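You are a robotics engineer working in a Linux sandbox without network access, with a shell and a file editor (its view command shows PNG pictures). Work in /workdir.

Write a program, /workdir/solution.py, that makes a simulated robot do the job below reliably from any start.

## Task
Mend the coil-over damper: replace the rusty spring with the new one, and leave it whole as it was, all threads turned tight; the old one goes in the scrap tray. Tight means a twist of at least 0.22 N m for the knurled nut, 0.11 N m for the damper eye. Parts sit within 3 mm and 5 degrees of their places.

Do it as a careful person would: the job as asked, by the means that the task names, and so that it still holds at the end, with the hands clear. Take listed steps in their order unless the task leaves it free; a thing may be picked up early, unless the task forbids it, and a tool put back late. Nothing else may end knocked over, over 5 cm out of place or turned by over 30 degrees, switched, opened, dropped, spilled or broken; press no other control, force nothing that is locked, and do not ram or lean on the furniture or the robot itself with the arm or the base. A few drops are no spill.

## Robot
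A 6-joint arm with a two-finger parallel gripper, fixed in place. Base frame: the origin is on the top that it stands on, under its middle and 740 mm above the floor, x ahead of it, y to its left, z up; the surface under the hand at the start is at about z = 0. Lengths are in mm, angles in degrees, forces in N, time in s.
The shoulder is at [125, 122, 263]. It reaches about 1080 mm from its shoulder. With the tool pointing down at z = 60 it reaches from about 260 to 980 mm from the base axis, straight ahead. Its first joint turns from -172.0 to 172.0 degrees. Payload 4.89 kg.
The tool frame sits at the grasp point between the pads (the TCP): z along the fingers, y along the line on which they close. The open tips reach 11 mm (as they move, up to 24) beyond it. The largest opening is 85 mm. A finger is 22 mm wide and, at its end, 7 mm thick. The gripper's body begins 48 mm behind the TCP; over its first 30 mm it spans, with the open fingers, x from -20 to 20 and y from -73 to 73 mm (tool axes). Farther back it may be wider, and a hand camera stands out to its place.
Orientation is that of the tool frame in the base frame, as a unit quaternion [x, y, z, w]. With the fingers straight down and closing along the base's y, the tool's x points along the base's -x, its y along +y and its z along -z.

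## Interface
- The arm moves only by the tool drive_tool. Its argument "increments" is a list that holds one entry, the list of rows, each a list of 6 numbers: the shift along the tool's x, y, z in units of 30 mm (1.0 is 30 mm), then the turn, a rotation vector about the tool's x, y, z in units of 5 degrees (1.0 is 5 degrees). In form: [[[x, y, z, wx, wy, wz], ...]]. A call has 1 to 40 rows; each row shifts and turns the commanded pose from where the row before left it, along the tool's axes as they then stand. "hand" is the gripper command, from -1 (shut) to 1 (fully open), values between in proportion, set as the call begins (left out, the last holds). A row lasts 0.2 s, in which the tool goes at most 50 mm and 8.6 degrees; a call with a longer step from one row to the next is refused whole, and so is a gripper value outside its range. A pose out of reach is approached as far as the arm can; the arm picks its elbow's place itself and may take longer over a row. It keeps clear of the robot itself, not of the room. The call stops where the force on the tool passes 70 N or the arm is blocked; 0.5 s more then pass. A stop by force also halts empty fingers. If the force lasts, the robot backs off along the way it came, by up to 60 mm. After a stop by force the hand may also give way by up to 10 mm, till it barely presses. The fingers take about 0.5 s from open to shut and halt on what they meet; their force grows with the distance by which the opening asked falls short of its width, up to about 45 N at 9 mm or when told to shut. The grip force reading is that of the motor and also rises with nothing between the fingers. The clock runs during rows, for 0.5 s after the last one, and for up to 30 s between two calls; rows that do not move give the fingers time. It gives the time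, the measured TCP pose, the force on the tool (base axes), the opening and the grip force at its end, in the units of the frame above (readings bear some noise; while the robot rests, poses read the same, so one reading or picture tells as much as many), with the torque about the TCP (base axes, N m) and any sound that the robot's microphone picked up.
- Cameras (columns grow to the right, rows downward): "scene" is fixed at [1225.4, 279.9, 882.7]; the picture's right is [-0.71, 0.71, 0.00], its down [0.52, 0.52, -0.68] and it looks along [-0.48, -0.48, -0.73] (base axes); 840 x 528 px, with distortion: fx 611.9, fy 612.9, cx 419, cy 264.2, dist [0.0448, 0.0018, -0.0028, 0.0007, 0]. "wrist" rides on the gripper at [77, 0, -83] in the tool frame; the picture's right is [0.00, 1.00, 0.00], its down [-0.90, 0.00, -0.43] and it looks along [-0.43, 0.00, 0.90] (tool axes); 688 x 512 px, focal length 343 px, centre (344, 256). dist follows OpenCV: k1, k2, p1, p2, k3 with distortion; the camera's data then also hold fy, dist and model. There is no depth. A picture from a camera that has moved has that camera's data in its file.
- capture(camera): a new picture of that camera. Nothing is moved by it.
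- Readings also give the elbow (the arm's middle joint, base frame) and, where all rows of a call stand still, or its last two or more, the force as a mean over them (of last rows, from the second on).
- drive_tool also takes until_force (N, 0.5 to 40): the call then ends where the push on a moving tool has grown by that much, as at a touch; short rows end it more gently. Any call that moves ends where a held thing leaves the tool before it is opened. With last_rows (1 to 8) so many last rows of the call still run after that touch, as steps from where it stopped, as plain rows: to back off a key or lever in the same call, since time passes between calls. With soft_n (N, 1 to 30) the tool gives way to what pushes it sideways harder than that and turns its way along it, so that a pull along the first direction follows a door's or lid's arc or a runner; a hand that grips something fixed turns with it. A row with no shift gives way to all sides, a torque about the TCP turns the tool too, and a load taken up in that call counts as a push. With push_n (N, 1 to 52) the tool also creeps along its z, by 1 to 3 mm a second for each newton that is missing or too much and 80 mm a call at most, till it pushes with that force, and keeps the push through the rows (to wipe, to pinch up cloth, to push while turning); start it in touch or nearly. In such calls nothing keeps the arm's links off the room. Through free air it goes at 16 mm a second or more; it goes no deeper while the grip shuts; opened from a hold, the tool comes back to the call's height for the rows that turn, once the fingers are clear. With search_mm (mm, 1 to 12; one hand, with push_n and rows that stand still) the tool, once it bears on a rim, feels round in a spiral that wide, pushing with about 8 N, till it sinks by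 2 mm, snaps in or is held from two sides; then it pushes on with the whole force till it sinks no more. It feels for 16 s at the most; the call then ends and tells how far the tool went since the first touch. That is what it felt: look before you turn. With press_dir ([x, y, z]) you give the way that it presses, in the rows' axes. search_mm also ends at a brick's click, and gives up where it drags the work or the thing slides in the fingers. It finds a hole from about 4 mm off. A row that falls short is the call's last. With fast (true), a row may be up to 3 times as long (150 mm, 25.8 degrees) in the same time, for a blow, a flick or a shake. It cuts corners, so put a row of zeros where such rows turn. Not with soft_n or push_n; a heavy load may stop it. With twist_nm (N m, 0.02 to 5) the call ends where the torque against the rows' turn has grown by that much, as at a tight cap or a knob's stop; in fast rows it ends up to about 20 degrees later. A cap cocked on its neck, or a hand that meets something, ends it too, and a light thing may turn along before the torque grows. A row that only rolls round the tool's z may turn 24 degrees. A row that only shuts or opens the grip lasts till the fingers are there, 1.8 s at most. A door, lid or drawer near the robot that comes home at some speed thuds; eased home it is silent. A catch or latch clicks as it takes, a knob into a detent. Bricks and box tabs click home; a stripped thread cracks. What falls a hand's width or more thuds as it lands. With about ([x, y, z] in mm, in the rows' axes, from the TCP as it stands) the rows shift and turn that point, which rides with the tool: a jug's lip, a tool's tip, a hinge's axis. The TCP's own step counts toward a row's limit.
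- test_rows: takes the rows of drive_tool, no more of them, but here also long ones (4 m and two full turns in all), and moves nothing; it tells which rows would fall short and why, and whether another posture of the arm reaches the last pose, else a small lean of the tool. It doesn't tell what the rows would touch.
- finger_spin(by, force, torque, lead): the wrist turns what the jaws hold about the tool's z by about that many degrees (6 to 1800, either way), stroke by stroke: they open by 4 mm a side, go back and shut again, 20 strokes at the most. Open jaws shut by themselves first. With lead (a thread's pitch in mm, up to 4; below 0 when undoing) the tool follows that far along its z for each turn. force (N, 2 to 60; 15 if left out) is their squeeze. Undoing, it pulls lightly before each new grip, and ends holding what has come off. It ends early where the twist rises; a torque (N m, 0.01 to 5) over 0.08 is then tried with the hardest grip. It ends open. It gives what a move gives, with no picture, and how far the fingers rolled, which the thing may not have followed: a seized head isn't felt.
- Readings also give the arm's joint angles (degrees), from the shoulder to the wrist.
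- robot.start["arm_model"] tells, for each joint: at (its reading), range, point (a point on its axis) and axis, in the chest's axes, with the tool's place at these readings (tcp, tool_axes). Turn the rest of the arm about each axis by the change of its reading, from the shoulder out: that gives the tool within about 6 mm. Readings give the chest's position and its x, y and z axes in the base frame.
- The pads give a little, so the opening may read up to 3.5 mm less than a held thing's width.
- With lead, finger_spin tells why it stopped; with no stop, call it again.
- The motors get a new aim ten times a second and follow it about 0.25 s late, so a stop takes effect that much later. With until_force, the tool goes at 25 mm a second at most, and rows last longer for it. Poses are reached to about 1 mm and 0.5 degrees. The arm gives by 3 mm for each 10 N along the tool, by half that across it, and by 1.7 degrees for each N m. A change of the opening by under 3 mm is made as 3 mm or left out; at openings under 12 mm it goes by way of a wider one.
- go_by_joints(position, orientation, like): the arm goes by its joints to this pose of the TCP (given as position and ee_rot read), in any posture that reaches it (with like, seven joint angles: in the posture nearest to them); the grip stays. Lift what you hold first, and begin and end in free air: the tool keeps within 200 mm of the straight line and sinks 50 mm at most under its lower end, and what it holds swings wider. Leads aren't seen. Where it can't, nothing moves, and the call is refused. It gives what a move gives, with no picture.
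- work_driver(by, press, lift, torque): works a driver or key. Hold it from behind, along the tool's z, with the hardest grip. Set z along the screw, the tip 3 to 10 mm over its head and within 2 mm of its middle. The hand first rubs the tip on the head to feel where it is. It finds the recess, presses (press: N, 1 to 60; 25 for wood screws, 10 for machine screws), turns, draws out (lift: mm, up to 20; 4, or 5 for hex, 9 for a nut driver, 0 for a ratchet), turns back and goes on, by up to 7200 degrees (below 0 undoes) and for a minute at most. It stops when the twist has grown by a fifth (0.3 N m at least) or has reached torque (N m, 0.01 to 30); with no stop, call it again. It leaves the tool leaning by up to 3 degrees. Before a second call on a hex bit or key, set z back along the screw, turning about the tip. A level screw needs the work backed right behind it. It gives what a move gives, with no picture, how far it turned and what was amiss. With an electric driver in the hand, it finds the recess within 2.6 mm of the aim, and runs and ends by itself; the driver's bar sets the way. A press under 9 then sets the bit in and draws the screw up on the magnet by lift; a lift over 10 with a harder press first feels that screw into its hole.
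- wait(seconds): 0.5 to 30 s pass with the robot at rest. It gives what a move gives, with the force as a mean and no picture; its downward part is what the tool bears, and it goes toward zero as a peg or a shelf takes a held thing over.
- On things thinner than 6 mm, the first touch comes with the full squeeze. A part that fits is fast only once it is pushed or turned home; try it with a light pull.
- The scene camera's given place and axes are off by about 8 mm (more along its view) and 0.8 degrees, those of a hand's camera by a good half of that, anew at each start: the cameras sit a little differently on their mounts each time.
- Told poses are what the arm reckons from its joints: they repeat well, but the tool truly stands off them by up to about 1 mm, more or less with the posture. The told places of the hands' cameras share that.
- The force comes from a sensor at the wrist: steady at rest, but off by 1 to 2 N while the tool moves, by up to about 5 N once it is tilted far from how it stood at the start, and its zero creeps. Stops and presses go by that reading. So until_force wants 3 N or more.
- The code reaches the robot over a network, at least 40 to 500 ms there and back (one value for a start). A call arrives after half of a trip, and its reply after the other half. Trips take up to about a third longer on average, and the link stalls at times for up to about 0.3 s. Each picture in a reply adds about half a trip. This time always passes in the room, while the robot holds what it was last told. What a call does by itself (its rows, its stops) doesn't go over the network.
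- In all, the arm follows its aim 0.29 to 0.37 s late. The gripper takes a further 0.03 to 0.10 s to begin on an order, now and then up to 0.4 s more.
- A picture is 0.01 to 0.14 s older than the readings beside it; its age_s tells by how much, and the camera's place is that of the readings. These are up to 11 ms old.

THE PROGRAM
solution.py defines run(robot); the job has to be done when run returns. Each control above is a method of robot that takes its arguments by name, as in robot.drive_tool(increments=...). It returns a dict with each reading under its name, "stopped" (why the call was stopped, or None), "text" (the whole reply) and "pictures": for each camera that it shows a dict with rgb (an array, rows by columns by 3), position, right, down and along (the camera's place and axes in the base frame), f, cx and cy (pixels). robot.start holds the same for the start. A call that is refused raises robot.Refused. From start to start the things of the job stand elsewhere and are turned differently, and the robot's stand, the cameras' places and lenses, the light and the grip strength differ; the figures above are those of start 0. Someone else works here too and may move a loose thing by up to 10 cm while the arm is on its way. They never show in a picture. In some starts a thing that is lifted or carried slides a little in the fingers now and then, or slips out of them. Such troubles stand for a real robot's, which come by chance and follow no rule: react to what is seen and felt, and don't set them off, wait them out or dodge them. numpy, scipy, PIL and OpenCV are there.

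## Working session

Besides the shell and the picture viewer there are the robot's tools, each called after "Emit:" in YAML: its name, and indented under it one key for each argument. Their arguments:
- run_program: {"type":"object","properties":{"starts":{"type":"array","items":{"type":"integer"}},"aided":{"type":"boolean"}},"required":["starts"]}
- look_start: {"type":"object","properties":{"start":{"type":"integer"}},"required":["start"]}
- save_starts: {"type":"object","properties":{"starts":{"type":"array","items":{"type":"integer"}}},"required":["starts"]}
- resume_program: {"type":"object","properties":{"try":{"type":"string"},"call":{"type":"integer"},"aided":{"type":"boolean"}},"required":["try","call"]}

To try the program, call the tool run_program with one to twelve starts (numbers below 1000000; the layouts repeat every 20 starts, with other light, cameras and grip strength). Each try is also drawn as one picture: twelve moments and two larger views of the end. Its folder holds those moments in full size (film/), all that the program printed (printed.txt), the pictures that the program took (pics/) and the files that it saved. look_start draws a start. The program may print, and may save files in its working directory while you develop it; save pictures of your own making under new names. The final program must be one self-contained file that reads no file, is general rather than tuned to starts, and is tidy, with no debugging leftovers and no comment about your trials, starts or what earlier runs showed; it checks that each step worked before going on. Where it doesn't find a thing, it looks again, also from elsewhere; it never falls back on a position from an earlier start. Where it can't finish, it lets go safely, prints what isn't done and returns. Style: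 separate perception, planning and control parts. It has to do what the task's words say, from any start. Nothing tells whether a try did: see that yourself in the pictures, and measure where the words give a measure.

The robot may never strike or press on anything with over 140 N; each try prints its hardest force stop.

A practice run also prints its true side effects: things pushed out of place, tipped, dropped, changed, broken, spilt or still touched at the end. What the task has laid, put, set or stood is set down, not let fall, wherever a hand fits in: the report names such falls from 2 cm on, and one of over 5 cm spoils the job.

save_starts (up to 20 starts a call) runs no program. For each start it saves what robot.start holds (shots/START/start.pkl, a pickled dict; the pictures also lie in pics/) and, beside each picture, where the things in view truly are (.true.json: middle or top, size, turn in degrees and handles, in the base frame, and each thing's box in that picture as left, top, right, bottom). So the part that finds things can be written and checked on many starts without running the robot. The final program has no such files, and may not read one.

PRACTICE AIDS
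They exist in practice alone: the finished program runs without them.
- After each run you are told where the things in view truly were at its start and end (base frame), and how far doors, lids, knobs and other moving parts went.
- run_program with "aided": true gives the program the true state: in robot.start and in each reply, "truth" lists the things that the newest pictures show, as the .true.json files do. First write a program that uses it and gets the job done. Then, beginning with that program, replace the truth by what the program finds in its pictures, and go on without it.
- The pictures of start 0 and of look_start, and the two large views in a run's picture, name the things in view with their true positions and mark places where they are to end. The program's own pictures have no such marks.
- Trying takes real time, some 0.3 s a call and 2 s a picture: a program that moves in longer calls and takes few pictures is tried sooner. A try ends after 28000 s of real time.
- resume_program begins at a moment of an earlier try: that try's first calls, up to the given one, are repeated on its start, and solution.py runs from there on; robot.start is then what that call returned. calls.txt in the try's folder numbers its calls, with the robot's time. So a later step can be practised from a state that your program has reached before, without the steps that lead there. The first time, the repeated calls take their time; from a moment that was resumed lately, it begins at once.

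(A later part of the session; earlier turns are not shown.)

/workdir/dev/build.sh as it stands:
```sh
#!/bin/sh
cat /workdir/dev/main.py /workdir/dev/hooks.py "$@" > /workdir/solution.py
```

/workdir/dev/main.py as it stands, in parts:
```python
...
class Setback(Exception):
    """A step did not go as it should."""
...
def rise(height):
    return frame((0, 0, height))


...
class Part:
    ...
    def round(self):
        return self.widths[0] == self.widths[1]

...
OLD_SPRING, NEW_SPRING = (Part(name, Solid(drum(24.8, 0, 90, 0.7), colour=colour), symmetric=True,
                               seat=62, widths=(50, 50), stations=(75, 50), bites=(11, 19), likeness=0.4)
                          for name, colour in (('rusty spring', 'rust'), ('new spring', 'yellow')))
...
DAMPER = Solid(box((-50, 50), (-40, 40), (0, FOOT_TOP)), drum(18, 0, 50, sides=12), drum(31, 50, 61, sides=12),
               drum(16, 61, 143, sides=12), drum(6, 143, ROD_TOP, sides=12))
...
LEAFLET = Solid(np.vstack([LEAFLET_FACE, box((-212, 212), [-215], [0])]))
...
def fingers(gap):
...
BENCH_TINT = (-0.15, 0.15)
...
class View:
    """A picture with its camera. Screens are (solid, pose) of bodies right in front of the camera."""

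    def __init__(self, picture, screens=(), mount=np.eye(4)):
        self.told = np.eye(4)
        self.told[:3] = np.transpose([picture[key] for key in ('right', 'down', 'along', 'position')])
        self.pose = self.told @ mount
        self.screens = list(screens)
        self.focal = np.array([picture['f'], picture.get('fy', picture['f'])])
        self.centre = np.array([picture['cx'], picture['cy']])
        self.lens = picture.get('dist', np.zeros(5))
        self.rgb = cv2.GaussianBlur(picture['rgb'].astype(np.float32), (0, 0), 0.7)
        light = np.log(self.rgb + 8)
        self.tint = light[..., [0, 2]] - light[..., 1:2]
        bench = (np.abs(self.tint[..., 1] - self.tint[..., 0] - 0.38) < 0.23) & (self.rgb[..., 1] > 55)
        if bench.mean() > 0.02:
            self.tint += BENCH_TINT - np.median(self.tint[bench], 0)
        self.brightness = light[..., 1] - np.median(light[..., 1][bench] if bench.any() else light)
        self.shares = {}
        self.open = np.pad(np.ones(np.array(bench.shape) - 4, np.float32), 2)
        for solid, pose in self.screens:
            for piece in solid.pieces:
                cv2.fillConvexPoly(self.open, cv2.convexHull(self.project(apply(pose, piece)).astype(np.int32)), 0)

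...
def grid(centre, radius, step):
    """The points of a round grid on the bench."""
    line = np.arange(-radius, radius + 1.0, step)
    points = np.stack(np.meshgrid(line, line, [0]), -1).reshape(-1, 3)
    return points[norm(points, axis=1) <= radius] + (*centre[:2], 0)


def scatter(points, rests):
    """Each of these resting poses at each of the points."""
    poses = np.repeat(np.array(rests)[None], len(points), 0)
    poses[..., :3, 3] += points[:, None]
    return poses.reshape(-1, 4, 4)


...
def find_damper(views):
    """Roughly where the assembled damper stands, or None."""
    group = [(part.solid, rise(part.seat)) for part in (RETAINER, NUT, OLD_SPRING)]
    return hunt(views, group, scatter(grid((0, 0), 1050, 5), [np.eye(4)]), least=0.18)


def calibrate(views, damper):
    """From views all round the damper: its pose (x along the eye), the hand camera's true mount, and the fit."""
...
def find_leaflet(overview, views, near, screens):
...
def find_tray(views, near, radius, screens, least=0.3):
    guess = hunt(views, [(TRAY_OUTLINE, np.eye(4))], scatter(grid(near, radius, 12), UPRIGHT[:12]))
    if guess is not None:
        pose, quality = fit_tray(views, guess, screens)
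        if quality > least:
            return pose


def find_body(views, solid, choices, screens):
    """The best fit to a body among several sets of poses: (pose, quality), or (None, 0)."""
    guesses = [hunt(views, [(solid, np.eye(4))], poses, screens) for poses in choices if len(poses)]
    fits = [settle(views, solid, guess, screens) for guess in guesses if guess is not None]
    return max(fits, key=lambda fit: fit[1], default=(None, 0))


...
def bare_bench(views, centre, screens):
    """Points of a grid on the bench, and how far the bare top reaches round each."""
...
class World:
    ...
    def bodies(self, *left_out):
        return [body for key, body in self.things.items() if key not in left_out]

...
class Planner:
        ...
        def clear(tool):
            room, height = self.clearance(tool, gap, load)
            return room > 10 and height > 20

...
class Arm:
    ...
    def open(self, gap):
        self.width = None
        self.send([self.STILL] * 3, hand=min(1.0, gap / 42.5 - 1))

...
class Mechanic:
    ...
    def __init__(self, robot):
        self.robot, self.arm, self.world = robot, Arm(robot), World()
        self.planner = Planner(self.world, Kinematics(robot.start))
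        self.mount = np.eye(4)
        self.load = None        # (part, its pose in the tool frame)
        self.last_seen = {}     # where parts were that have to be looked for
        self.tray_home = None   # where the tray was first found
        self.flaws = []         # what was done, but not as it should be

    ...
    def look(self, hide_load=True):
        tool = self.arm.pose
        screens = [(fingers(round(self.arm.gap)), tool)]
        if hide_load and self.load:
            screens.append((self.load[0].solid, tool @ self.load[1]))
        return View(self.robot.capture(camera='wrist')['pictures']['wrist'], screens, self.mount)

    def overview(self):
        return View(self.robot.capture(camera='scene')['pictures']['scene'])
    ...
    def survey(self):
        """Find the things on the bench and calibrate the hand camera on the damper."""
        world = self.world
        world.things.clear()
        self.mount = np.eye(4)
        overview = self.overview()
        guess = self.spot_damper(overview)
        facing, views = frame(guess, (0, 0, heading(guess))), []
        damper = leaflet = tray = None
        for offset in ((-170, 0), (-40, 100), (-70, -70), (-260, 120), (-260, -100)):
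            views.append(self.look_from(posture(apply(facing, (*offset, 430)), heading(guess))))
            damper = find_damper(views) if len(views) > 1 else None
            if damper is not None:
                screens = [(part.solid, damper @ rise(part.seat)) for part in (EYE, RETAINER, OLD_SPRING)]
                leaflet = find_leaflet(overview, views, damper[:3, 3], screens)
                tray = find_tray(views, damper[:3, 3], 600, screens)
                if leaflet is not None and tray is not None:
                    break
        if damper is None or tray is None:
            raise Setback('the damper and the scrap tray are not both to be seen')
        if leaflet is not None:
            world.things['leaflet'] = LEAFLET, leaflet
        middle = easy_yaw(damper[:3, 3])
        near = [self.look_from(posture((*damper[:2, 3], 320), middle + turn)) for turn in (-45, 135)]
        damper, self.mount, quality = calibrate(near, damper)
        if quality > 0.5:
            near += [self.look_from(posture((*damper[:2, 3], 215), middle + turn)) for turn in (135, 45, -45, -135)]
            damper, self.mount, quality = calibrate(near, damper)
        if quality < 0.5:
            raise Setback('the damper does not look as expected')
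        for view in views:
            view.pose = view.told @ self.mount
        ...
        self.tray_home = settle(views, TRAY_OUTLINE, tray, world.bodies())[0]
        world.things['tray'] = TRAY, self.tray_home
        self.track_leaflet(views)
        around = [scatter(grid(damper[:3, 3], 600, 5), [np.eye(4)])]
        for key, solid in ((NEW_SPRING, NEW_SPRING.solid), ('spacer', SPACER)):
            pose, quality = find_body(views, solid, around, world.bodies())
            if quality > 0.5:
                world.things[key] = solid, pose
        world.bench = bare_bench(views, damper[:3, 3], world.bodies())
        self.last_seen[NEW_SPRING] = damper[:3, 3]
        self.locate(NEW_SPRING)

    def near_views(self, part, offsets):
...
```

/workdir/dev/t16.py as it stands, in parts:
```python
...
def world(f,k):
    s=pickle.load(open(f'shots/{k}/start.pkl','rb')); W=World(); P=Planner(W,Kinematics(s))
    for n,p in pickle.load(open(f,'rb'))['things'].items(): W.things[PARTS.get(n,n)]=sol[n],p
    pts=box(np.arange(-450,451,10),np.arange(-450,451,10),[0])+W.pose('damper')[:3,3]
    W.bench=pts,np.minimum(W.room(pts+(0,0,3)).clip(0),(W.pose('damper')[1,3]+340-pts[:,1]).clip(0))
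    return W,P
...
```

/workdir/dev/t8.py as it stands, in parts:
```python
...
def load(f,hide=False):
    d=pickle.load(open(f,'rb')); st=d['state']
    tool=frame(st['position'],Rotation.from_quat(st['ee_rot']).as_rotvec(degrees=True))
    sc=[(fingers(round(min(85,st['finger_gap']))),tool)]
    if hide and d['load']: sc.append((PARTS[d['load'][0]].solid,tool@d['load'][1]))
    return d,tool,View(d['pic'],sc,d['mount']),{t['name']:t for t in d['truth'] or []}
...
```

```bash
cd /workdir && ls runs/034_start150/pics | grep png && cat dev/mont.py && sed -n 1,60p dev/t25.py && python3 - <<'EOF'
import glob, cv2, numpy as np
fs = sorted(glob.glob('/workdir/runs/034_start150/pics/*_wrist.png'))[1:7]
ims = [cv2.resize(cv2.imread(f), (516, 384)) for f in fs]
while len(ims) < 6: ims.append(ims[-1] * 0)
cv2.imwrite('/tmp/m.png', np.vstack([np.hstack(ims[:3]), np.hstack(ims[3:])]))
print(fs)
EOF
```

```text
000_scene.png
000_wrist.png
001_scene.png
003_wrist.png
006_wrist.png
009_wrist.png
012_wrist.png
015_wrist.png
018_wrist.png
021_wrist.png
023_wrist.png
026_wrist.png
028_wrist.png
031_wrist.png
import sys
from PIL import Image
def mont(files, out, cols=3, scale=1.0):
    ims=[Image.open(f).convert('RGB') for f in files]
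    w,h=ims[0].size; w=int(w*scale); h=int(h*scale)
    W=Image.new('RGB',(w*cols,h*((len(ims)+cols-1)//cols)))
    for i,im in enumerate(ims): W.paste(im.resize((w,h),Image.LANCZOS),((i%cols)*w,(i//cols)*h))
    W.save(out)
if __name__=='__main__':
    mont(sys.argv[4:], sys.argv[1], int(sys.argv[2]), float(sys.argv[3]))
import sys; sys.path.insert(0,'dev')
from t8 import *
import main, main_v9 as old
OP={p.name:p for p in (old.EYE,old.NUT,old.RETAINER,old.OLD_SPRING,old.NEW_SPRING)}
r=main.refine
def r2(*a,**k):
    x,q=r(*a,**k); print('   refine',x.round(1),round(q,2)); return x,q
main.refine=r2
for f in sys.argv[1:]:
    d,tool,v,T=load('runs/'+f); part=PARTS[d['load'][0]]; hold=d['load'][1]; gap=d['state']['finger_gap']
    h=measure_hold(v,part,tool,hold,gap); ho=old.measure_hold(v,OP[part.name],tool,hold)
    pts=box((-10,0,10),[0],tip_reach(gap)-np.array([0,12,24]))
    print(f,gap,tip_reach(gap),[apply(x,part.solid.middle).round(1) for x in (hold,h,ho)],[round(tilt(tool@x)) for x in (hold,h,ho)],part.solid.distance(ho,pts).min(), T.get(part.name) and apply(inv(tool),T[part.name]['centre']).round(1))
['/workdir/runs/034_start150/pics/003_wrist.png', '/workdir/runs/034_start150/pics/006_wrist.png', '/workdir/runs/034_start150/pics/009_wrist.png', '/workdir/runs/034_start150/pics/012_wrist.png', '/workdir/runs/034_start150/pics/015_wrist.png', '/workdir/runs/034_start150/pics/018_wrist.png']
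```

View /tmp/m.png

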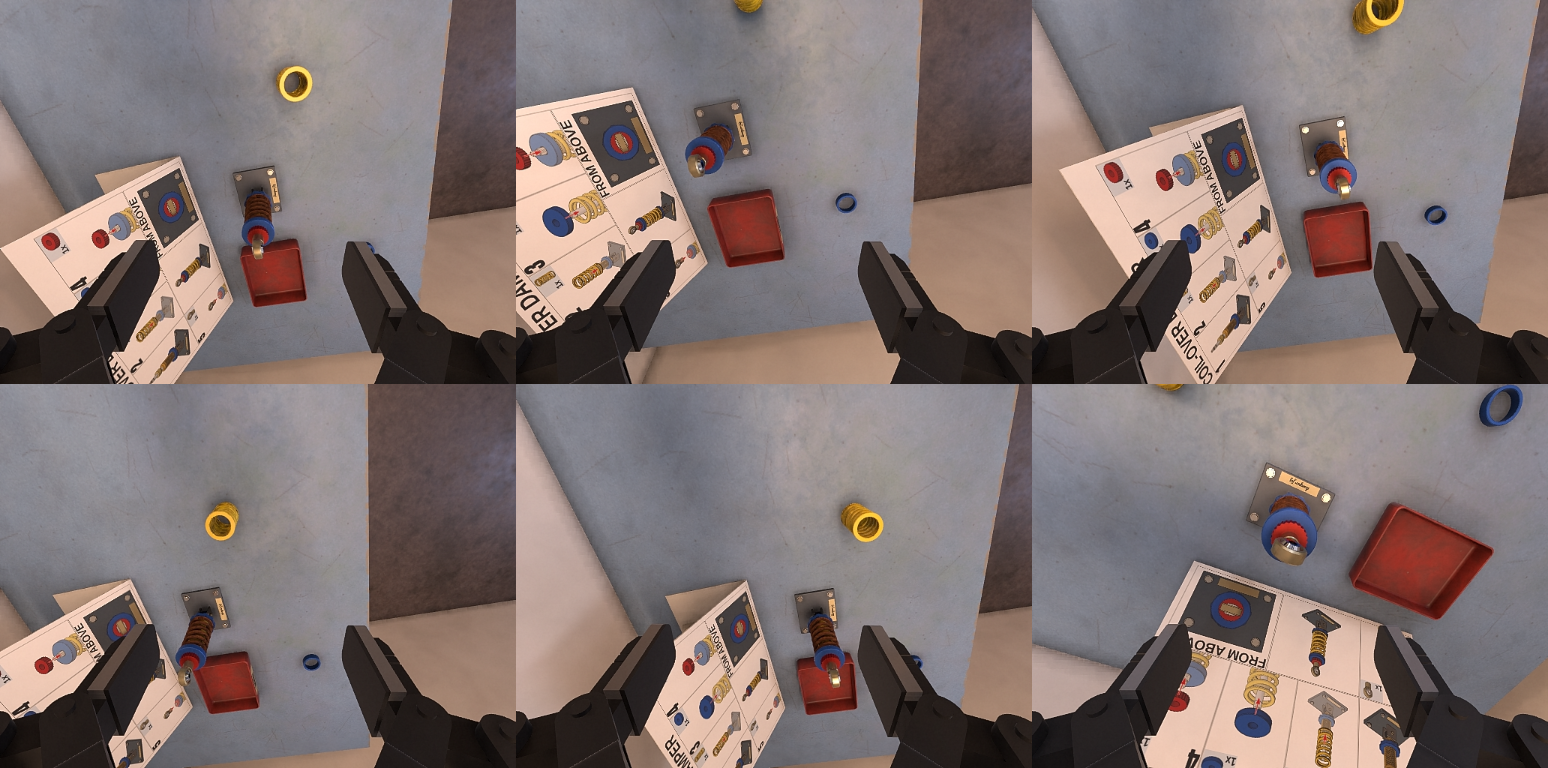

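```bash
cd /workdir && cat runs/034_start150/pics/003_wrist.json; echo; sed -n 1,40p dev/t8.py; cat > dev/t26.py <<'EOF'
import sys, glob, json, os
sys.path.insert(0, 'dev')
import numpy as np, cv2
from PIL import Image
import main
def pic(f):
    d = json.load(open(f[:-4] + '.json')); d['rgb'] = np.array(Image.open(f).convert('RGB')); return d
if __name__ == '__main__':
    rows = []; seen = set()
    for r in sorted(glob.glob('runs/*_start*'), reverse=True):
        s = int(r.split('start')[1])
        fs = sorted(glob.glob(r + '/pics/*_wrist.png'))
        if s in seen or len(fs) < 8 or not os.path.exists(r + '/pics/001_scene.png'): continue
        seen.add(s)
        out = []
        for f in (fs[1], r + '/pics/001_scene.png'):
            rgb = cv2.GaussianBlur(np.array(Image.open(f).convert('RGB')).astype(np.float32), (0, 0), 0.7)
            light = np.log(rgb + 8); tint = light[..., [0, 2]] - light[..., 1:2]
            diff = tint[..., 1] - tint[..., 0]
            bench = (np.abs(diff - 0.38) < 0.23) & (rgb[..., 1] > 55)
            patch = (slice(20, 200), slice(250, 480))
            out += [bench.mean(), np.median(diff[bench]) if bench.any() else np.nan]
            if 'wrist' in f: out += [np.median(diff[patch]), *np.median(tint[patch].reshape(-1, 2), 0), np.median(rgb[patch][..., 1])]
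        rows.append((s, *out))
    rows = np.array(rows); np.set_printoptions(suppress=True, precision=3, linewidth=160)
    print('start, mask share, mask diff, patch diff, patch tint r, b, green | scene share, diff')
    o = rows[np.argsort(rows[:, 3])]
    print(len(rows)); print(o[:12]); print(o[-6:])
    print(rows[np.argsort(rows[:, 7])][:6])
EOF
python3 dev/t26.py
```

```text
{"position": [572.7, -112.5, 513.0], "right": [0.1926, 0.9812, -0.0005], "down": [0.8865, -0.1738, 0.429], "along": [0.4209, -0.0831, -0.9033], "f": 342.6, "cx": 344.0, "cy": 256.0, "age_s": 0.036}
import sys,pickle,glob,time
sys.path.insert(0,'dev')
from main import *
PARTS={p.name:p for p in (EYE,NUT,RETAINER,OLD_SPRING,NEW_SPRING)}
def load(f,hide=False):
    d=pickle.load(open(f,'rb')); st=d['state']
    tool=frame(st['position'],Rotation.from_quat(st['ee_rot']).as_rotvec(degrees=True))
    sc=[(fingers(round(min(85,st['finger_gap']))),tool)]
    if hide and d['load']: sc.append((PARTS[d['load'][0]].solid,tool@d['load'][1]))
    return d,tool,View(d['pic'],sc,d['mount']),{t['name']:t for t in d['truth'] or []}
if __name__=='__main__':
  for r in sys.argv[1:]:
    for f in sorted(glob.glob(f'runs/{r}/v*.pkl')):
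        d,tool,v,T=load(f)
        if not d['load']: continue
        part=PARTS[d['load'][0]]; t=time.time(); h=measure_hold(v,part,tool,d['load'][1])
        tr=T.get(part.name)
        out=f"{f[5:]} {part.name} err {np.round(apply(tool@h,part.solid.middle)-tr['centre'],1)} tilt {tilt(tool@h):.1f}/{tr.get('tilt')} {time.time()-t:.2f}"
        if part is OLD_SPRING and 'scrap tray' in T:
            d['load']=(part.name,h); v=View(d['pic'],v.screens+[(part.solid,tool@h)],d['mount'])
            p=find_tray([v],d['things']['tray'][:3,3],140,[])
            out+=f" z {tool[2,3]:.0f} tray {None if p is None else np.round(p[:2,3]-T['scrap tray'].get('top',T['scrap tray'].get('centre'))[:2])}"
        print(out)
start, mask share, mask diff, patch diff, patch tint r, b, green | scene share, diff
149
[[150.      0.002   0.311  -0.055   0.047  -0.004 138.311   0.366   0.23 ]
 [ 40.      0.181   0.169   0.063  -0.046   0.02  177.437   0.212   0.186]
 [148.      0.215   0.173   0.063  -0.028   0.038 150.195   0.481   0.273]
 [136.      0.204   0.174   0.083  -0.04    0.047 119.499   0.214   0.195]
 [ 86.      0.3     0.193   0.097  -0.064   0.036 126.921   0.501   0.216]
 [ 97.      0.322   0.199   0.099  -0.089   0.014 126.467   0.354   0.184]
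 [ 99.      0.333   0.187   0.104  -0.055   0.055 157.354   0.504   0.241]
 [ 45.      0.275   0.192   0.111  -0.068   0.046 128.557   0.605   0.282]
 [129.      0.324   0.194   0.111  -0.059   0.055 137.379   0.532   0.233]
 [  3.      0.305   0.195   0.112  -0.052   0.064 105.542   0.489   0.256]
 [ 81.      0.32    0.192   0.119  -0.064   0.058 107.074   0.273   0.212]
 [130.      0.382   0.208   0.123  -0.068   0.058 112.844   0.513   0.249]]
[[ 12.      0.438   0.341   0.304  -0.155   0.153 114.004   0.645   0.401]
 [122.      0.57    0.355   0.314  -0.162   0.158 142.742   0.592   0.409]
 [103.      0.547   0.374   0.327  -0.162   0.169 125.899   0.264   0.293]
 [106.      0.539   0.389   0.332  -0.162   0.172 133.322   0.609   0.274]
 [ 31.      0.583   0.347   0.333  -0.185   0.15  166.331   0.723   0.376]
 [  0.      0.548   0.388   0.34   -0.154   0.187 120.595   0.385   0.383]]
[[ 40.      0.181   0.169   0.063  -0.046   0.02  177.437   0.212   0.186]
 [136.      0.204   0.174   0.083  -0.04    0.047 119.499   0.214   0.195]
 [ 37.      0.476   0.243   0.165  -0.087   0.082 110.171   0.216   0.207]
 [143.      0.507   0.276   0.216  -0.127   0.094 122.012   0.22    0.304]
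 [  8.      0.444   0.236   0.22   -0.147   0.072 142.573   0.232   0.22 ]
 [ 17.      0.443   0.219   0.16   -0.084   0.078 132.869   0.246   0.185]]
```

```bash
cd /workdir && cat > dev/t27.py <<'EOF'
import sys, glob, json, os, pickle
sys.path.insert(0, 'dev')
import numpy as np, cv2
from t26 import pic
import main_v11 as M
runs = {}
for r in sorted(glob.glob('runs/*_start*'), reverse=True):
    s = int(r.split('start')[1])
    if s not in runs and int(r[5:8]) >= 22 and len(glob.glob(r + '/pics/*_wrist.png')) >= 8 and os.path.exists(r + '/pics/001_scene.png'):
        runs[s] = r
def diffs(p):
    rgb = cv2.GaussianBlur(p['rgb'].astype(np.float32), (0, 0), 0.7)
    light = np.log(rgb + 8)
    return light[..., 2] - light[..., 0], rgb[..., 1] > 55
if __name__ == '__main__':
    print(len(runs))
    rows = []
    for s, r in sorted(runs.items()):
        fs = sorted(glob.glob(r + '/pics/*_wrist.png'))
        row = [s]
        for f in (fs[1], fs[2], r + '/pics/001_scene.png'):
            d, lit = diffs(pic(f))
            top = np.percentile(d[lit], 90)
            m = lit & (np.abs(d - top) < 0.2)
            old = lit & (np.abs(d - 0.38) < 0.23)
            row += [top, np.median(d[m]), m.mean(), np.median(d[old])]
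        rows.append(row)
    rows = np.array(rows); np.set_printoptions(suppress=True, precision=2, linewidth=170, threshold=10**6)
    print('start | top, new median, share, old median  (wrist 1 | wrist 2 | scene)')
    print(rows[np.argsort(rows[:, 2])][[*range(14), *range(14, len(rows) - 6, 8), *range(len(rows) - 6, len(rows))]])
    for k in (1, 5, 9): print('top - median', np.percentile(rows[:, k] - rows[:, k + 1], [0, 5, 50, 95, 100]), 'share', np.percentile(rows[:, k + 2], [0, 5, 50, 100]), 'new-old', np.percentile(rows[:, k + 1] - rows[:, k + 3], [0, 5, 50, 95, 100]))
    pickle.dump(rows, open('/tmp/rows.pkl', 'wb'))
    # masks of the most unusual pictures
    ims = []
    for k, name in ((1, 1), (9, None)):
        for s in rows[np.argsort(rows[:, k + 1] - rows[:, k + 3])[[0, 1, 2, -1]], 0].astype(int):
            r = runs[s]; f = sorted(glob.glob(r + '/pics/*_wrist.png'))[1] if name else r + '/pics/001_scene.png'
            p = pic(f); d, lit = diffs(p); m = lit & (np.abs(d - np.percentile(d[lit], 90)) < 0.2)
            a = cv2.resize(p['rgb'][..., ::-1].copy(), (380, 260)); cv2.putText(a, str(s), (5, 22), 0, 0.8, (0, 255, 0), 2)
            ims.append(np.vstack([a, cv2.resize(np.dstack([m.astype(np.uint8) * 255] * 3), (380, 260))]))
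    cv2.imwrite('/tmp/m.png', np.vstack([np.hstack(ims[:4]), np.hstack(ims[4:])]))
EOF
python3 dev/t27.py
```

```text
96
start | top, new median, share, old median  (wrist 1 | wrist 2 | scene)
[[150.     0.06   0.01   0.56   0.31   0.05   0.01   0.48   0.37   0.26   0.22   0.46   0.23]
 [148.     0.18   0.13   0.52   0.17   0.17   0.13   0.44   0.17   0.31   0.27   0.49   0.27]
 [136.     0.18   0.13   0.51   0.17   0.18   0.13   0.45   0.17   0.2    0.18   0.31   0.2 ]
 [ 86.     0.21   0.16   0.53   0.19   0.19   0.16   0.44   0.18   0.24   0.21   0.62   0.22]
 [129.     0.21   0.16   0.56   0.19   0.2    0.17   0.46   0.19   0.26   0.23   0.6    0.23]
 [ 99.     0.2    0.16   0.58   0.19   0.19   0.16   0.51   0.18   0.27   0.24   0.54   0.24]
 [ 81.     0.21   0.17   0.54   0.19   0.2    0.17   0.44   0.19   0.22   0.2    0.35   0.21]
 [ 97.     0.22   0.17   0.55   0.2    0.21   0.17   0.47   0.19   0.2    0.15   0.68   0.18]
 [  3.     0.21   0.17   0.51   0.2    0.2    0.16   0.4    0.19   0.3    0.25   0.5    0.26]
 [ 85.     0.22   0.17   0.49   0.2    0.21   0.17   0.42   0.2    0.21   0.18   0.3    0.2 ]
 [135.     0.23   0.18   0.49   0.21   0.22   0.18   0.41   0.21   0.26   0.22   0.57   0.23]
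 [ 96.     0.23   0.18   0.48   0.21   0.22   0.18   0.42   0.2    0.35   0.31   0.38   0.31]
 [130.     0.23   0.19   0.54   0.21   0.22   0.19   0.45   0.2    0.28   0.24   0.55   0.25]
 [ 83.     0.24   0.2    0.51   0.21   0.23   0.19   0.41   0.21   0.27   0.24   0.28   0.25]
 [125.     0.24   0.2    0.48   0.21   0.23   0.19   0.42   0.21   0.27   0.23   0.57   0.24]
 [ 67.     0.27   0.23   0.56   0.24   0.26   0.22   0.48   0.23   0.3    0.27   0.35   0.27]
 [113.     0.28   0.24   0.55   0.25   0.27   0.24   0.45   0.25   0.31   0.27   0.58   0.27]
 [102.     0.3    0.26   0.52   0.26   0.29   0.25   0.44   0.26   0.27   0.24   0.59   0.24]
 [ 84.     0.32   0.27   0.55   0.27   0.31   0.27   0.47   0.27   0.32   0.28   0.5    0.28]
 [ 80.     0.32   0.28   0.51   0.28   0.31   0.27   0.42   0.28   0.32   0.29   0.33   0.3 ]
 [ 10.     0.33   0.29   0.53   0.29   0.32   0.29   0.46   0.29   0.33   0.3    0.26   0.3 ]
 [ 75.     0.35   0.3    0.47   0.3    0.34   0.3    0.4    0.3    0.36   0.33   0.53   0.33]
 [ 89.     0.36   0.32   0.53   0.32   0.35   0.31   0.46   0.31   0.35   0.32   0.36   0.32]
 [108.     0.38   0.34   0.49   0.33   0.37   0.33   0.42   0.33   0.34   0.32   0.35   0.32]
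 [ 12.     0.39   0.34   0.43   0.34   0.38   0.34   0.39   0.34   0.44   0.4    0.62   0.4 ]
 [ 87.     0.39   0.34   0.57   0.34   0.39   0.35   0.49   0.35   0.39   0.36   0.47   0.36]
 [ 14.     0.39   0.35   0.51   0.35   0.39   0.35   0.42   0.35   0.39   0.36   0.48   0.35]
 [122.     0.4    0.36   0.56   0.36   0.4    0.36   0.49   0.36   0.45   0.41   0.58   0.41]
 [103.     0.42   0.38   0.51   0.37   0.41   0.37   0.42   0.36   0.32   0.29   0.27   0.29]
 [106.     0.43   0.39   0.52   0.39   0.42   0.39   0.43   0.38   0.31   0.27   0.61   0.27]]
top - median [0.03 0.04 0.04 0.05 0.06] share [0.43 0.48 0.53 0.59] new-old [-0.3  -0.03 -0.    0.    0.01]
top - median [0.03 0.03 0.04 0.04 0.05] share [0.39 0.41 0.44 0.55] new-old [-0.36 -0.03 -0.    0.    0.01]
top - median [0.02 0.02 0.03 0.04 0.05] share [0.22 0.29 0.48 0.69] new-old [-0.03 -0.02 -0.    0.    0.01]
```

View /tmp/m.png

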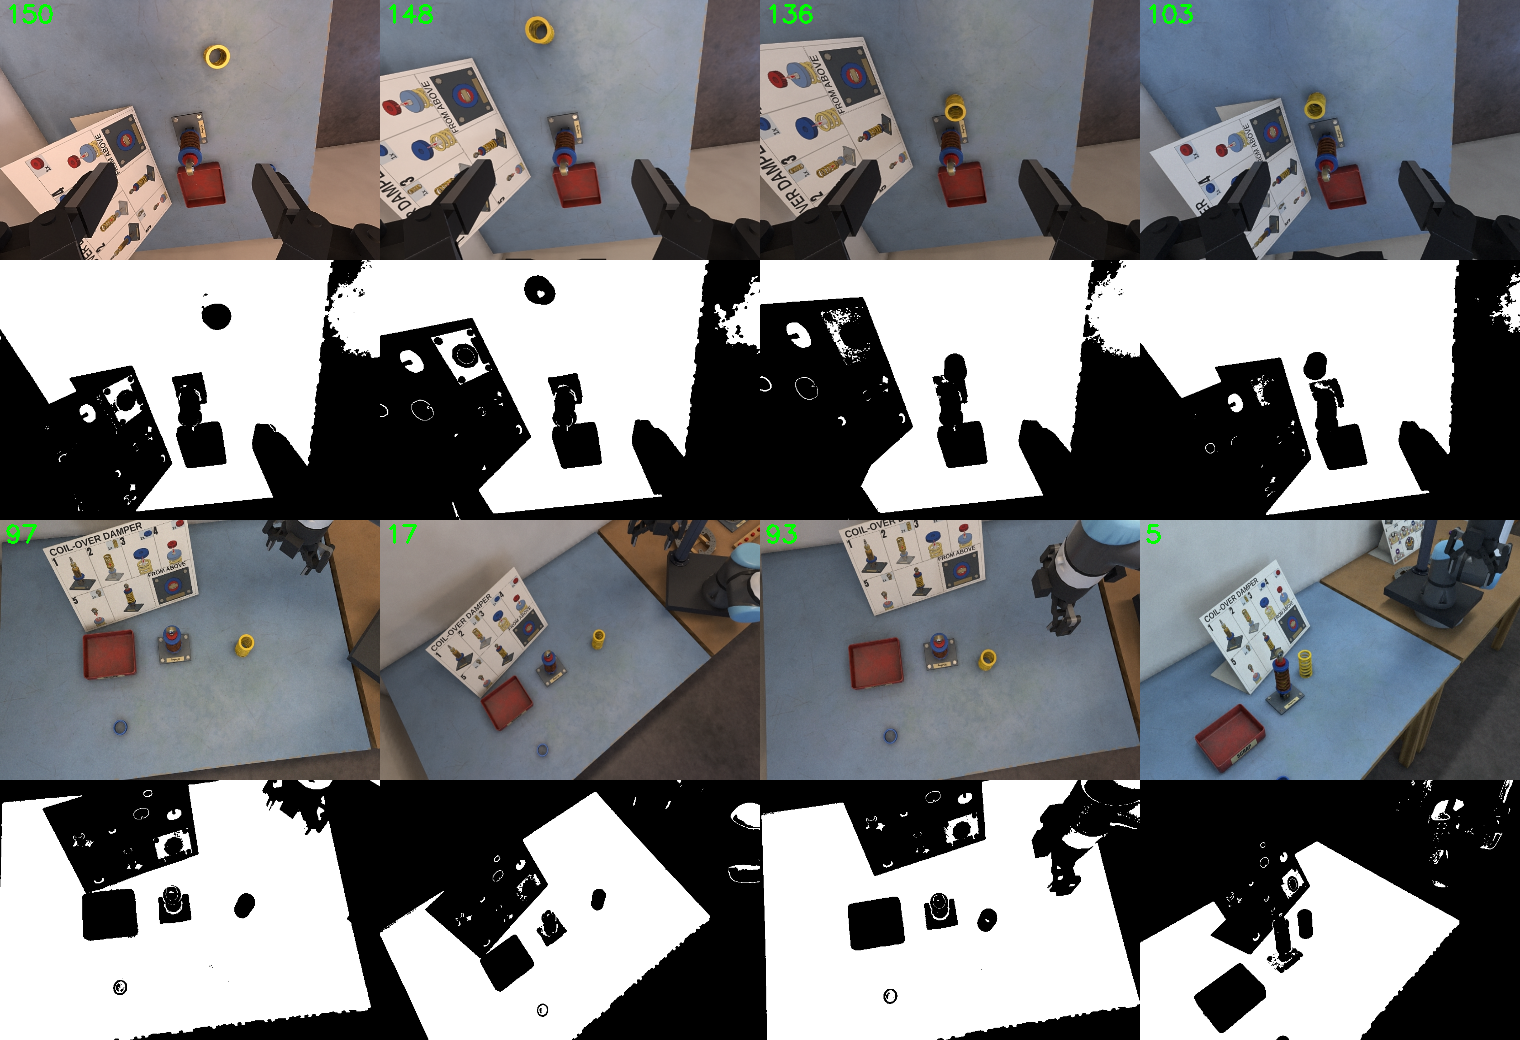

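```bash
cd /workdir && python3 - <<'EOF'
s = open('dev/main.py').read()
def swap(old, new):
    global s
    assert s.count(old) == 1, (s.count(old), old)
    s = s.replace(old, new)

swap('''    """A picture with its camera. Screens are (solid, pose) of bodies right in front of the camera."""

    def __init__(self, picture, screens=(), mount=np.eye(4)):
''', '''    """A picture with its camera. Screens are (solid, pose) of bodies right in front of the camera. The cast is
    the bench top's tint in this camera; where it is not known, the bluest broad surface is taken for the bench."""

    def __init__(self, picture, screens=(), mount=np.eye(4), cast=None):
''')
swap('''        bench = (np.abs(self.tint[..., 1] - self.tint[..., 0] - 0.38) < 0.23) & (self.rgb[..., 1] > 55)
        if bench.mean() > 0.02:
            self.tint += BENCH_TINT - np.median(self.tint[bench], 0)
''', '''        blueness, lit = self.tint[..., 1] - self.tint[..., 0], self.rgb[..., 1] >= min(55, np.median(self.rgb[..., 1]))
        level = np.percentile(blueness[lit], 90) if cast is None else cast[1] - cast[0] + 0.04
        bench = lit & (np.abs(blueness - level) < 0.18)
        self.cast = np.median(self.tint[bench], 0) if cast is None or bench.mean() > 0.02 else cast
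        self.tint += BENCH_TINT - self.cast
''')
swap('''        self.mount = np.eye(4)
        self.load = None        # (part, its pose in the tool frame)
''', '''        self.mount, self.cast = np.eye(4), None     # of the hand camera
        self.load = None        # (part, its pose in the tool frame)
''')
swap("""screens, self.mount)

    def overview""", """screens, self.mount, self.cast)

    def overview""")
swap('''        world.things.clear()
        self.mount = np.eye(4)
''', '''        world.things.clear()
        self.mount, self.cast = np.eye(4), None
''')
swap('''            world.things['leaflet'] = LEAFLET, leaflet
        middle = easy_yaw''', '''            world.things['leaflet'] = LEAFLET, leaflet
        self.cast = np.median([view.cast for view in views], 0)
        middle = easy_yaw''')
swap('''        world.bench = bare_bench(views, damper[:3, 3], world.bodies())
''', '''        world.bench = bare_bench(views, damper[:3, 3], world.bodies())
        if world.bench[1].max() < 60:
            raise Setback('no bare bench is to be seen')
''')
open('dev/main.py', 'w').write(s)
EOF
awk 'length > 120' dev/main.py
cat > dev/t28.py <<'EOF'
"""Old and new balance on the saved wrist pictures of whole runs."""
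import sys, glob
sys.path.insert(0, 'dev')
import numpy as np
from t26 import pic
from t27 import runs
import main as N, main_v11 as O
rows = []
for s, r in sorted(runs.items()):
    fs = sorted(glob.glob(r + '/pics/*_wrist.png'))[1:]
    cast = np.median([N.View(pic(f)).cast for f in fs[:2]], 0)
    for f in fs[2::3]:
        p = pic(f); n, o = N.View(p, cast=cast), O.View(p)
        d = n.tint[5, 5] - o.tint[5, 5]
        rows.append((s, int(f.split('/')[-1].split('_')[0]), *d, n.brightness[5, 5] - o.brightness[5, 5], (n.cast[1] - n.cast[0]) - (cast[1] - cast[0])))
rows = np.array(rows); np.set_printoptions(suppress=True, precision=3, linewidth=170)
ok = rows[:, 0] != 150
print(len(rows), 'pictures')
for k, name in ((2, 'red shift'), (3, 'blue shift'), (4, 'brightness'), (5, 'picture cast - camera cast')):
    print(name, np.percentile(rows[ok, k], [0, 1, 50, 99, 100]))
print(rows[ok][np.argsort(-np.abs(rows[ok, 3] - rows[ok, 2]))[:10]])
print(rows[ok][np.argsort(-np.abs(rows[ok, 4]))[:8]])
EOF
cat > dev/t29.py <<'EOF'
"""The survey's perception on saved pictures, also under added casts and exposure."""
import sys, glob
sys.path.insert(0, 'dev')
import numpy as np
from t26 import pic
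from t27 import runs
from main import *
import main as N, main_v11 as O
CAM = np.eye(4); CAM[:3] = np.transpose([[0, 1, 0], [-0.903, 0, -0.429], [-0.429, 0, 0.903], [77, 0, -83]])
def view(M, f, gains, **k):
    p = pic(f); p['rgb'] = np.clip(p['rgb'] * gains, 0, 255).astype(np.uint8)
    if 'scene' in f: return M.View(p)
    c = np.eye(4); c[:3] = np.transpose([p[key] for key in ('right', 'down', 'along', 'position')])
    return M.View(p, [(M.fingers(85), c @ inv(CAM))], **k)
def survey(M, r, gains):
    fs = sorted(glob.glob(r + '/pics/*_wrist.png'))[1:]
    far = [f for f in fs[:5] if pic(f)['position'][2] > 480]
    over = view(M, r + '/pics/001_scene.png', gains); views = [view(M, f, gains) for f in far[:3]]
    if M.find_damper([over]) is None: out = 'scene MISS '
    else: out = 'scene ok   '
    d = M.find_damper(views)
    if d is None: return out + 'NO DAMPER'
    sc = [(p.solid, d @ rise(p.seat)) for p in (M.EYE, M.RETAINER, M.OLD_SPRING)]
    leaf, tray = M.find_leaflet(over, views, d[:3, 3], sc), M.find_tray(views, d[:3, 3], 600, sc)
    k = {'cast': np.median([v.cast for v in views], 0)} if M is N else {}
    near = [view(M, f, gains, **k) for f in fs[len(far):len(far) + 6]]
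    d, mount, q = M.calibrate(near, d)
    for v in views: v.pose = v.told @ mount
    sp, sq = M.find_body(views + near[:2], M.NEW_SPRING.solid, [scatter(grid(d[:3, 3], 600, 5), [np.eye(4)])], sc)
    bare = M.bare_bench(views + near[:2], d[:3, 3], sc)[1]
    P = lambda p: 'NONE' if p is None else str(p[:2, 3].round().astype(int))
    return out + f'damper {d[:2, 3].round(1)} q {q:.2f} leaflet {P(leaf)} tray {P(tray)} spring {P(sp)} q {sq:.2f} bare {bare.max():.0f} {(bare > 50).sum()}'
for s in map(int, sys.argv[1:]):
    print(s, 'old       ', survey(O, runs[s], np.ones(3)), flush=True)
    for name, g in (('new', (1, 1, 1)), ('warm', (1.08, 1, 0.9)), ('cool', (0.85, 1, 1.15)), ('dim', (0.6, 0.6, 0.6)), ('bright', (1.25, 1.25, 1.25))):
        print(s, f'{name:10}', survey(N, runs[s], np.array(g)), flush=True)
EOF
export OMP_NUM_THREADS=1; (timeout 560 python3 dev/t28.py > /tmp/t28.txt 2>&1 &); timeout 560 python3 dev/t29.py 150 148 106 97; cat /tmp/t28.txt
```

```text
150 old        scene ok   damper [ 810.  -155.1] q 0.65 leaflet NONE tray [1031 -161] spring [602 -56] q 0.99 bare 10 0
150 new        scene ok   damper [ 810.  -155.1] q 0.81 leaflet [ 909 -297] tray [1031 -161] spring [602 -57] q 1.00 bare 170 2303
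150 warm       scene ok   damper [ 810.  -155.1] q 0.81 leaflet [ 908 -297] tray [1031 -161] spring [602 -56] q 0.99 bare 170 2309
150 cool       scene ok   damper [ 810.  -155.1] q 0.81 leaflet [ 909 -297] tray [1031 -161] spring [602 -57] q 0.99 bare 170 2299
150 dim        scene ok   damper [ 810.  -155.1] q 0.81 leaflet [ 909 -297] tray [1031 -161] spring [602 -56] q 0.98 bare 170 2305
150 bright     scene ok   damper [ 810.  -155.1] q 0.82 leaflet [ 930 -296] tray [1031 -161] spring [602 -56] q 0.83 bare 170 2381
148 old        scene ok   damper [ 463.  -682.8] q 0.80 leaflet [ 305 -775] tray [ 614 -841] spring [ 265 -485] q 1.00 bare 176 2311
148 new        scene ok   damper [ 463.  -682.8] q 0.80 leaflet [ 305 -775] tray [ 614 -841] spring [ 265 -486] q 0.99 bare 178 2209
148 warm       scene ok   damper [ 463.  -682.8] q 0.79 leaflet [ 305 -775] tray [ 614 -841] spring [ 265 -486] q 1.00 bare 178 2211
148 cool       scene ok   damper [ 463.  -682.8] q 0.80 leaflet [ 305 -775] tray [ 614 -841] spring [ 265 -486] q 1.00 bare 176 2208
148 dim        scene ok   damper [ 463.  -682.8] q 0.80 leaflet [ 305 -775] tray [ 614 -841] spring [ 265 -485] q 0.99 bare 178 2217
148 bright     scene ok   damper [ 463.  -682.8] q 0.80 leaflet [ 305 -774] tray [ 614 -841] spring [ 265 -485] q 1.00 bare 176 2242
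106 old        scene ok   damper [ 809.8 -155. ] q 0.80 leaflet [ 916 -282] tray [1026 -153] spring [ 652 -124] q 1.00 bare 170 2429
106 new        scene ok   damper [ 809.8 -154.9] q 0.80 leaflet [ 916 -282] tray [1026 -153] spring [ 652 -124] q 1.00 bare 170 2427
106 warm       scene ok   damper [ 809.8 -154.9] q 0.80 leaflet [ 916 -282] tray [1025 -153] spring [ 652 -124] q 1.00 bare 170 2427
106 cool       scene ok   damper [ 809.8 -155. ] q 0.80 leaflet [ 916 -282] tray [1026 -153] spring [ 652 -124] q 1.00 bare 170 2422
106 dim        scene ok   damper [ 809.8 -154.9] q 0.79 leaflet [ 916 -282] tray [1025 -153] spring [ 652 -124] q 1.00 bare 170 2429
106 bright     scene ok   damper [ 809.8 -154.9] q 0.79 leaflet [ 916 -282] tray [1026 -153] spring [ 652 -124] q 1.00 bare 170 2425
97 old        scene ok   damper [ 462.8 -682.3] q 0.80 leaflet [ 433 -855] tray [ 608 -839] spring [ 316 -495] q 0.99 bare 176 2479
97 new        scene ok   damper [ 462.8 -682.3] q 0.81 leaflet [ 433 -855] tray [ 608 -838] spring [ 316 -495] q 1.00 bare 176 2498
97 warm       scene ok   damper [ 462.8 -682.3] q 0.81 leaflet [ 433 -855] tray [ 607 -838] spring [ 316 -495] q 0.98 bare 176 2502
97 cool       scene ok   damper [ 462.8 -682.3] q 0.82 leaflet [ 433 -855] tray [ 608 -839] spring [ 316 -495] q 1.00 bare 176 2490
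97 dim        scene ok   damper [ 462.8 -682.3] q 0.81 leaflet [ 433 -855] tray [ 607 -838] spring [ 316 -495] q 0.99 bare 176 2503
97 bright     scene ok   damper [ 462.8 -682.3] q 0.81 leaflet [ 433 -855] tray [ 608 -839] spring [ 316 -495] q 0.99 bare 176 2490
1915 pictures
red shift [-0.032 -0.02  -0.     0.002  0.006]
blue shift [-0.006 -0.004  0.     0.026  0.061]
brightness [-0.339 -0.151 -0.     0.014  0.111]
picture cast - camera cast [-0.048 -0.025 -0.003  0.031  0.059]
[[136.    350.     -0.028   0.061  -0.311  -0.035]
 [136.    408.     -0.028   0.055  -0.339  -0.048]
 [ 97.    364.     -0.032   0.038  -0.059  -0.026]
 [136.    314.     -0.024   0.043  -0.146   0.   ]
 [148.    439.     -0.021   0.035  -0.173  -0.018]
 [136.    281.     -0.018   0.035  -0.084   0.023]
 [136.    293.     -0.019   0.033  -0.084   0.008]
 [148.    351.     -0.023   0.027  -0.078  -0.004]
 [136.    302.     -0.017   0.032  -0.085   0.018]
 [136.    324.     -0.018   0.031  -0.117   0.021]]
[[136.    408.     -0.028   0.055  -0.339  -0.048]
 [136.    350.     -0.028   0.061  -0.311  -0.035]
 [148.    193.     -0.021   0.024  -0.214  -0.008]
 [148.    261.     -0.014   0.027  -0.208  -0.006]
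 [ 81.    193.     -0.015   0.027  -0.207  -0.021]
 [148.    200.     -0.014   0.028  -0.203  -0.009]
 [148.    272.     -0.021   0.025  -0.198  -0.003]
 [ 85.    193.     -0.011   0.017  -0.187  -0.006]]
```

```bash
cd /workdir && cp dev/main.py dev/main_v12.py && cp dev/main.py solution.py && md5sum solution.py && python3 -c "import ast;ast.parse(open('solution.py').read())" && diff dev/main_v11.py solution.py
```

```text
e2a36777065f3d04e7c014b6313d6316  solution.py
290c290,291
<     """A picture with its camera. Screens are (solid, pose) of bodies right in front of the camera."""
---
>     """A picture with its camera. Screens are (solid, pose) of bodies right in front of the camera. The cast is
>     the bench top's tint in this camera; where it is not known, the bluest broad surface is taken for the bench."""
292c293
<     def __init__(self, picture, screens=(), mount=np.eye(4)):
---
>     def __init__(self, picture, screens=(), mount=np.eye(4), cast=None):
303,305c304,308
<         bench = (np.abs(self.tint[..., 1] - self.tint[..., 0] - 0.38) < 0.23) & (self.rgb[..., 1] > 55)
<         if bench.mean() > 0.02:
<             self.tint += BENCH_TINT - np.median(self.tint[bench], 0)
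---
>         blueness, lit = self.tint[..., 1] - self.tint[..., 0], self.rgb[..., 1] >= min(55, np.median(self.rgb[..., 1]))
>         level = np.percentile(blueness[lit], 90) if cast is None else cast[1] - cast[0] + 0.04
>         bench = lit & (np.abs(blueness - level) < 0.18)
>         self.cast = np.median(self.tint[bench], 0) if cast is None or bench.mean() > 0.02 else cast
>         self.tint += BENCH_TINT - self.cast
1000c1003
<         self.mount = np.eye(4)
---
>         self.mount, self.cast = np.eye(4), None     # of the hand camera
1019c1022
<         return View(self.robot.capture(camera='wrist')['pictures']['wrist'], screens, self.mount)
---
>         return View(self.robot.capture(camera='wrist')['pictures']['wrist'], screens, self.mount, self.cast)
1043c1046
<         self.mount = np.eye(4)
---
>         self.mount, self.cast = np.eye(4), None
1060a1064
>         self.cast = np.median([view.cast for view in views], 0)
1083a1088,1089
>         if world.bench[1].max() < 60:
>             raise Setback('no bare bench is to be seen')
```

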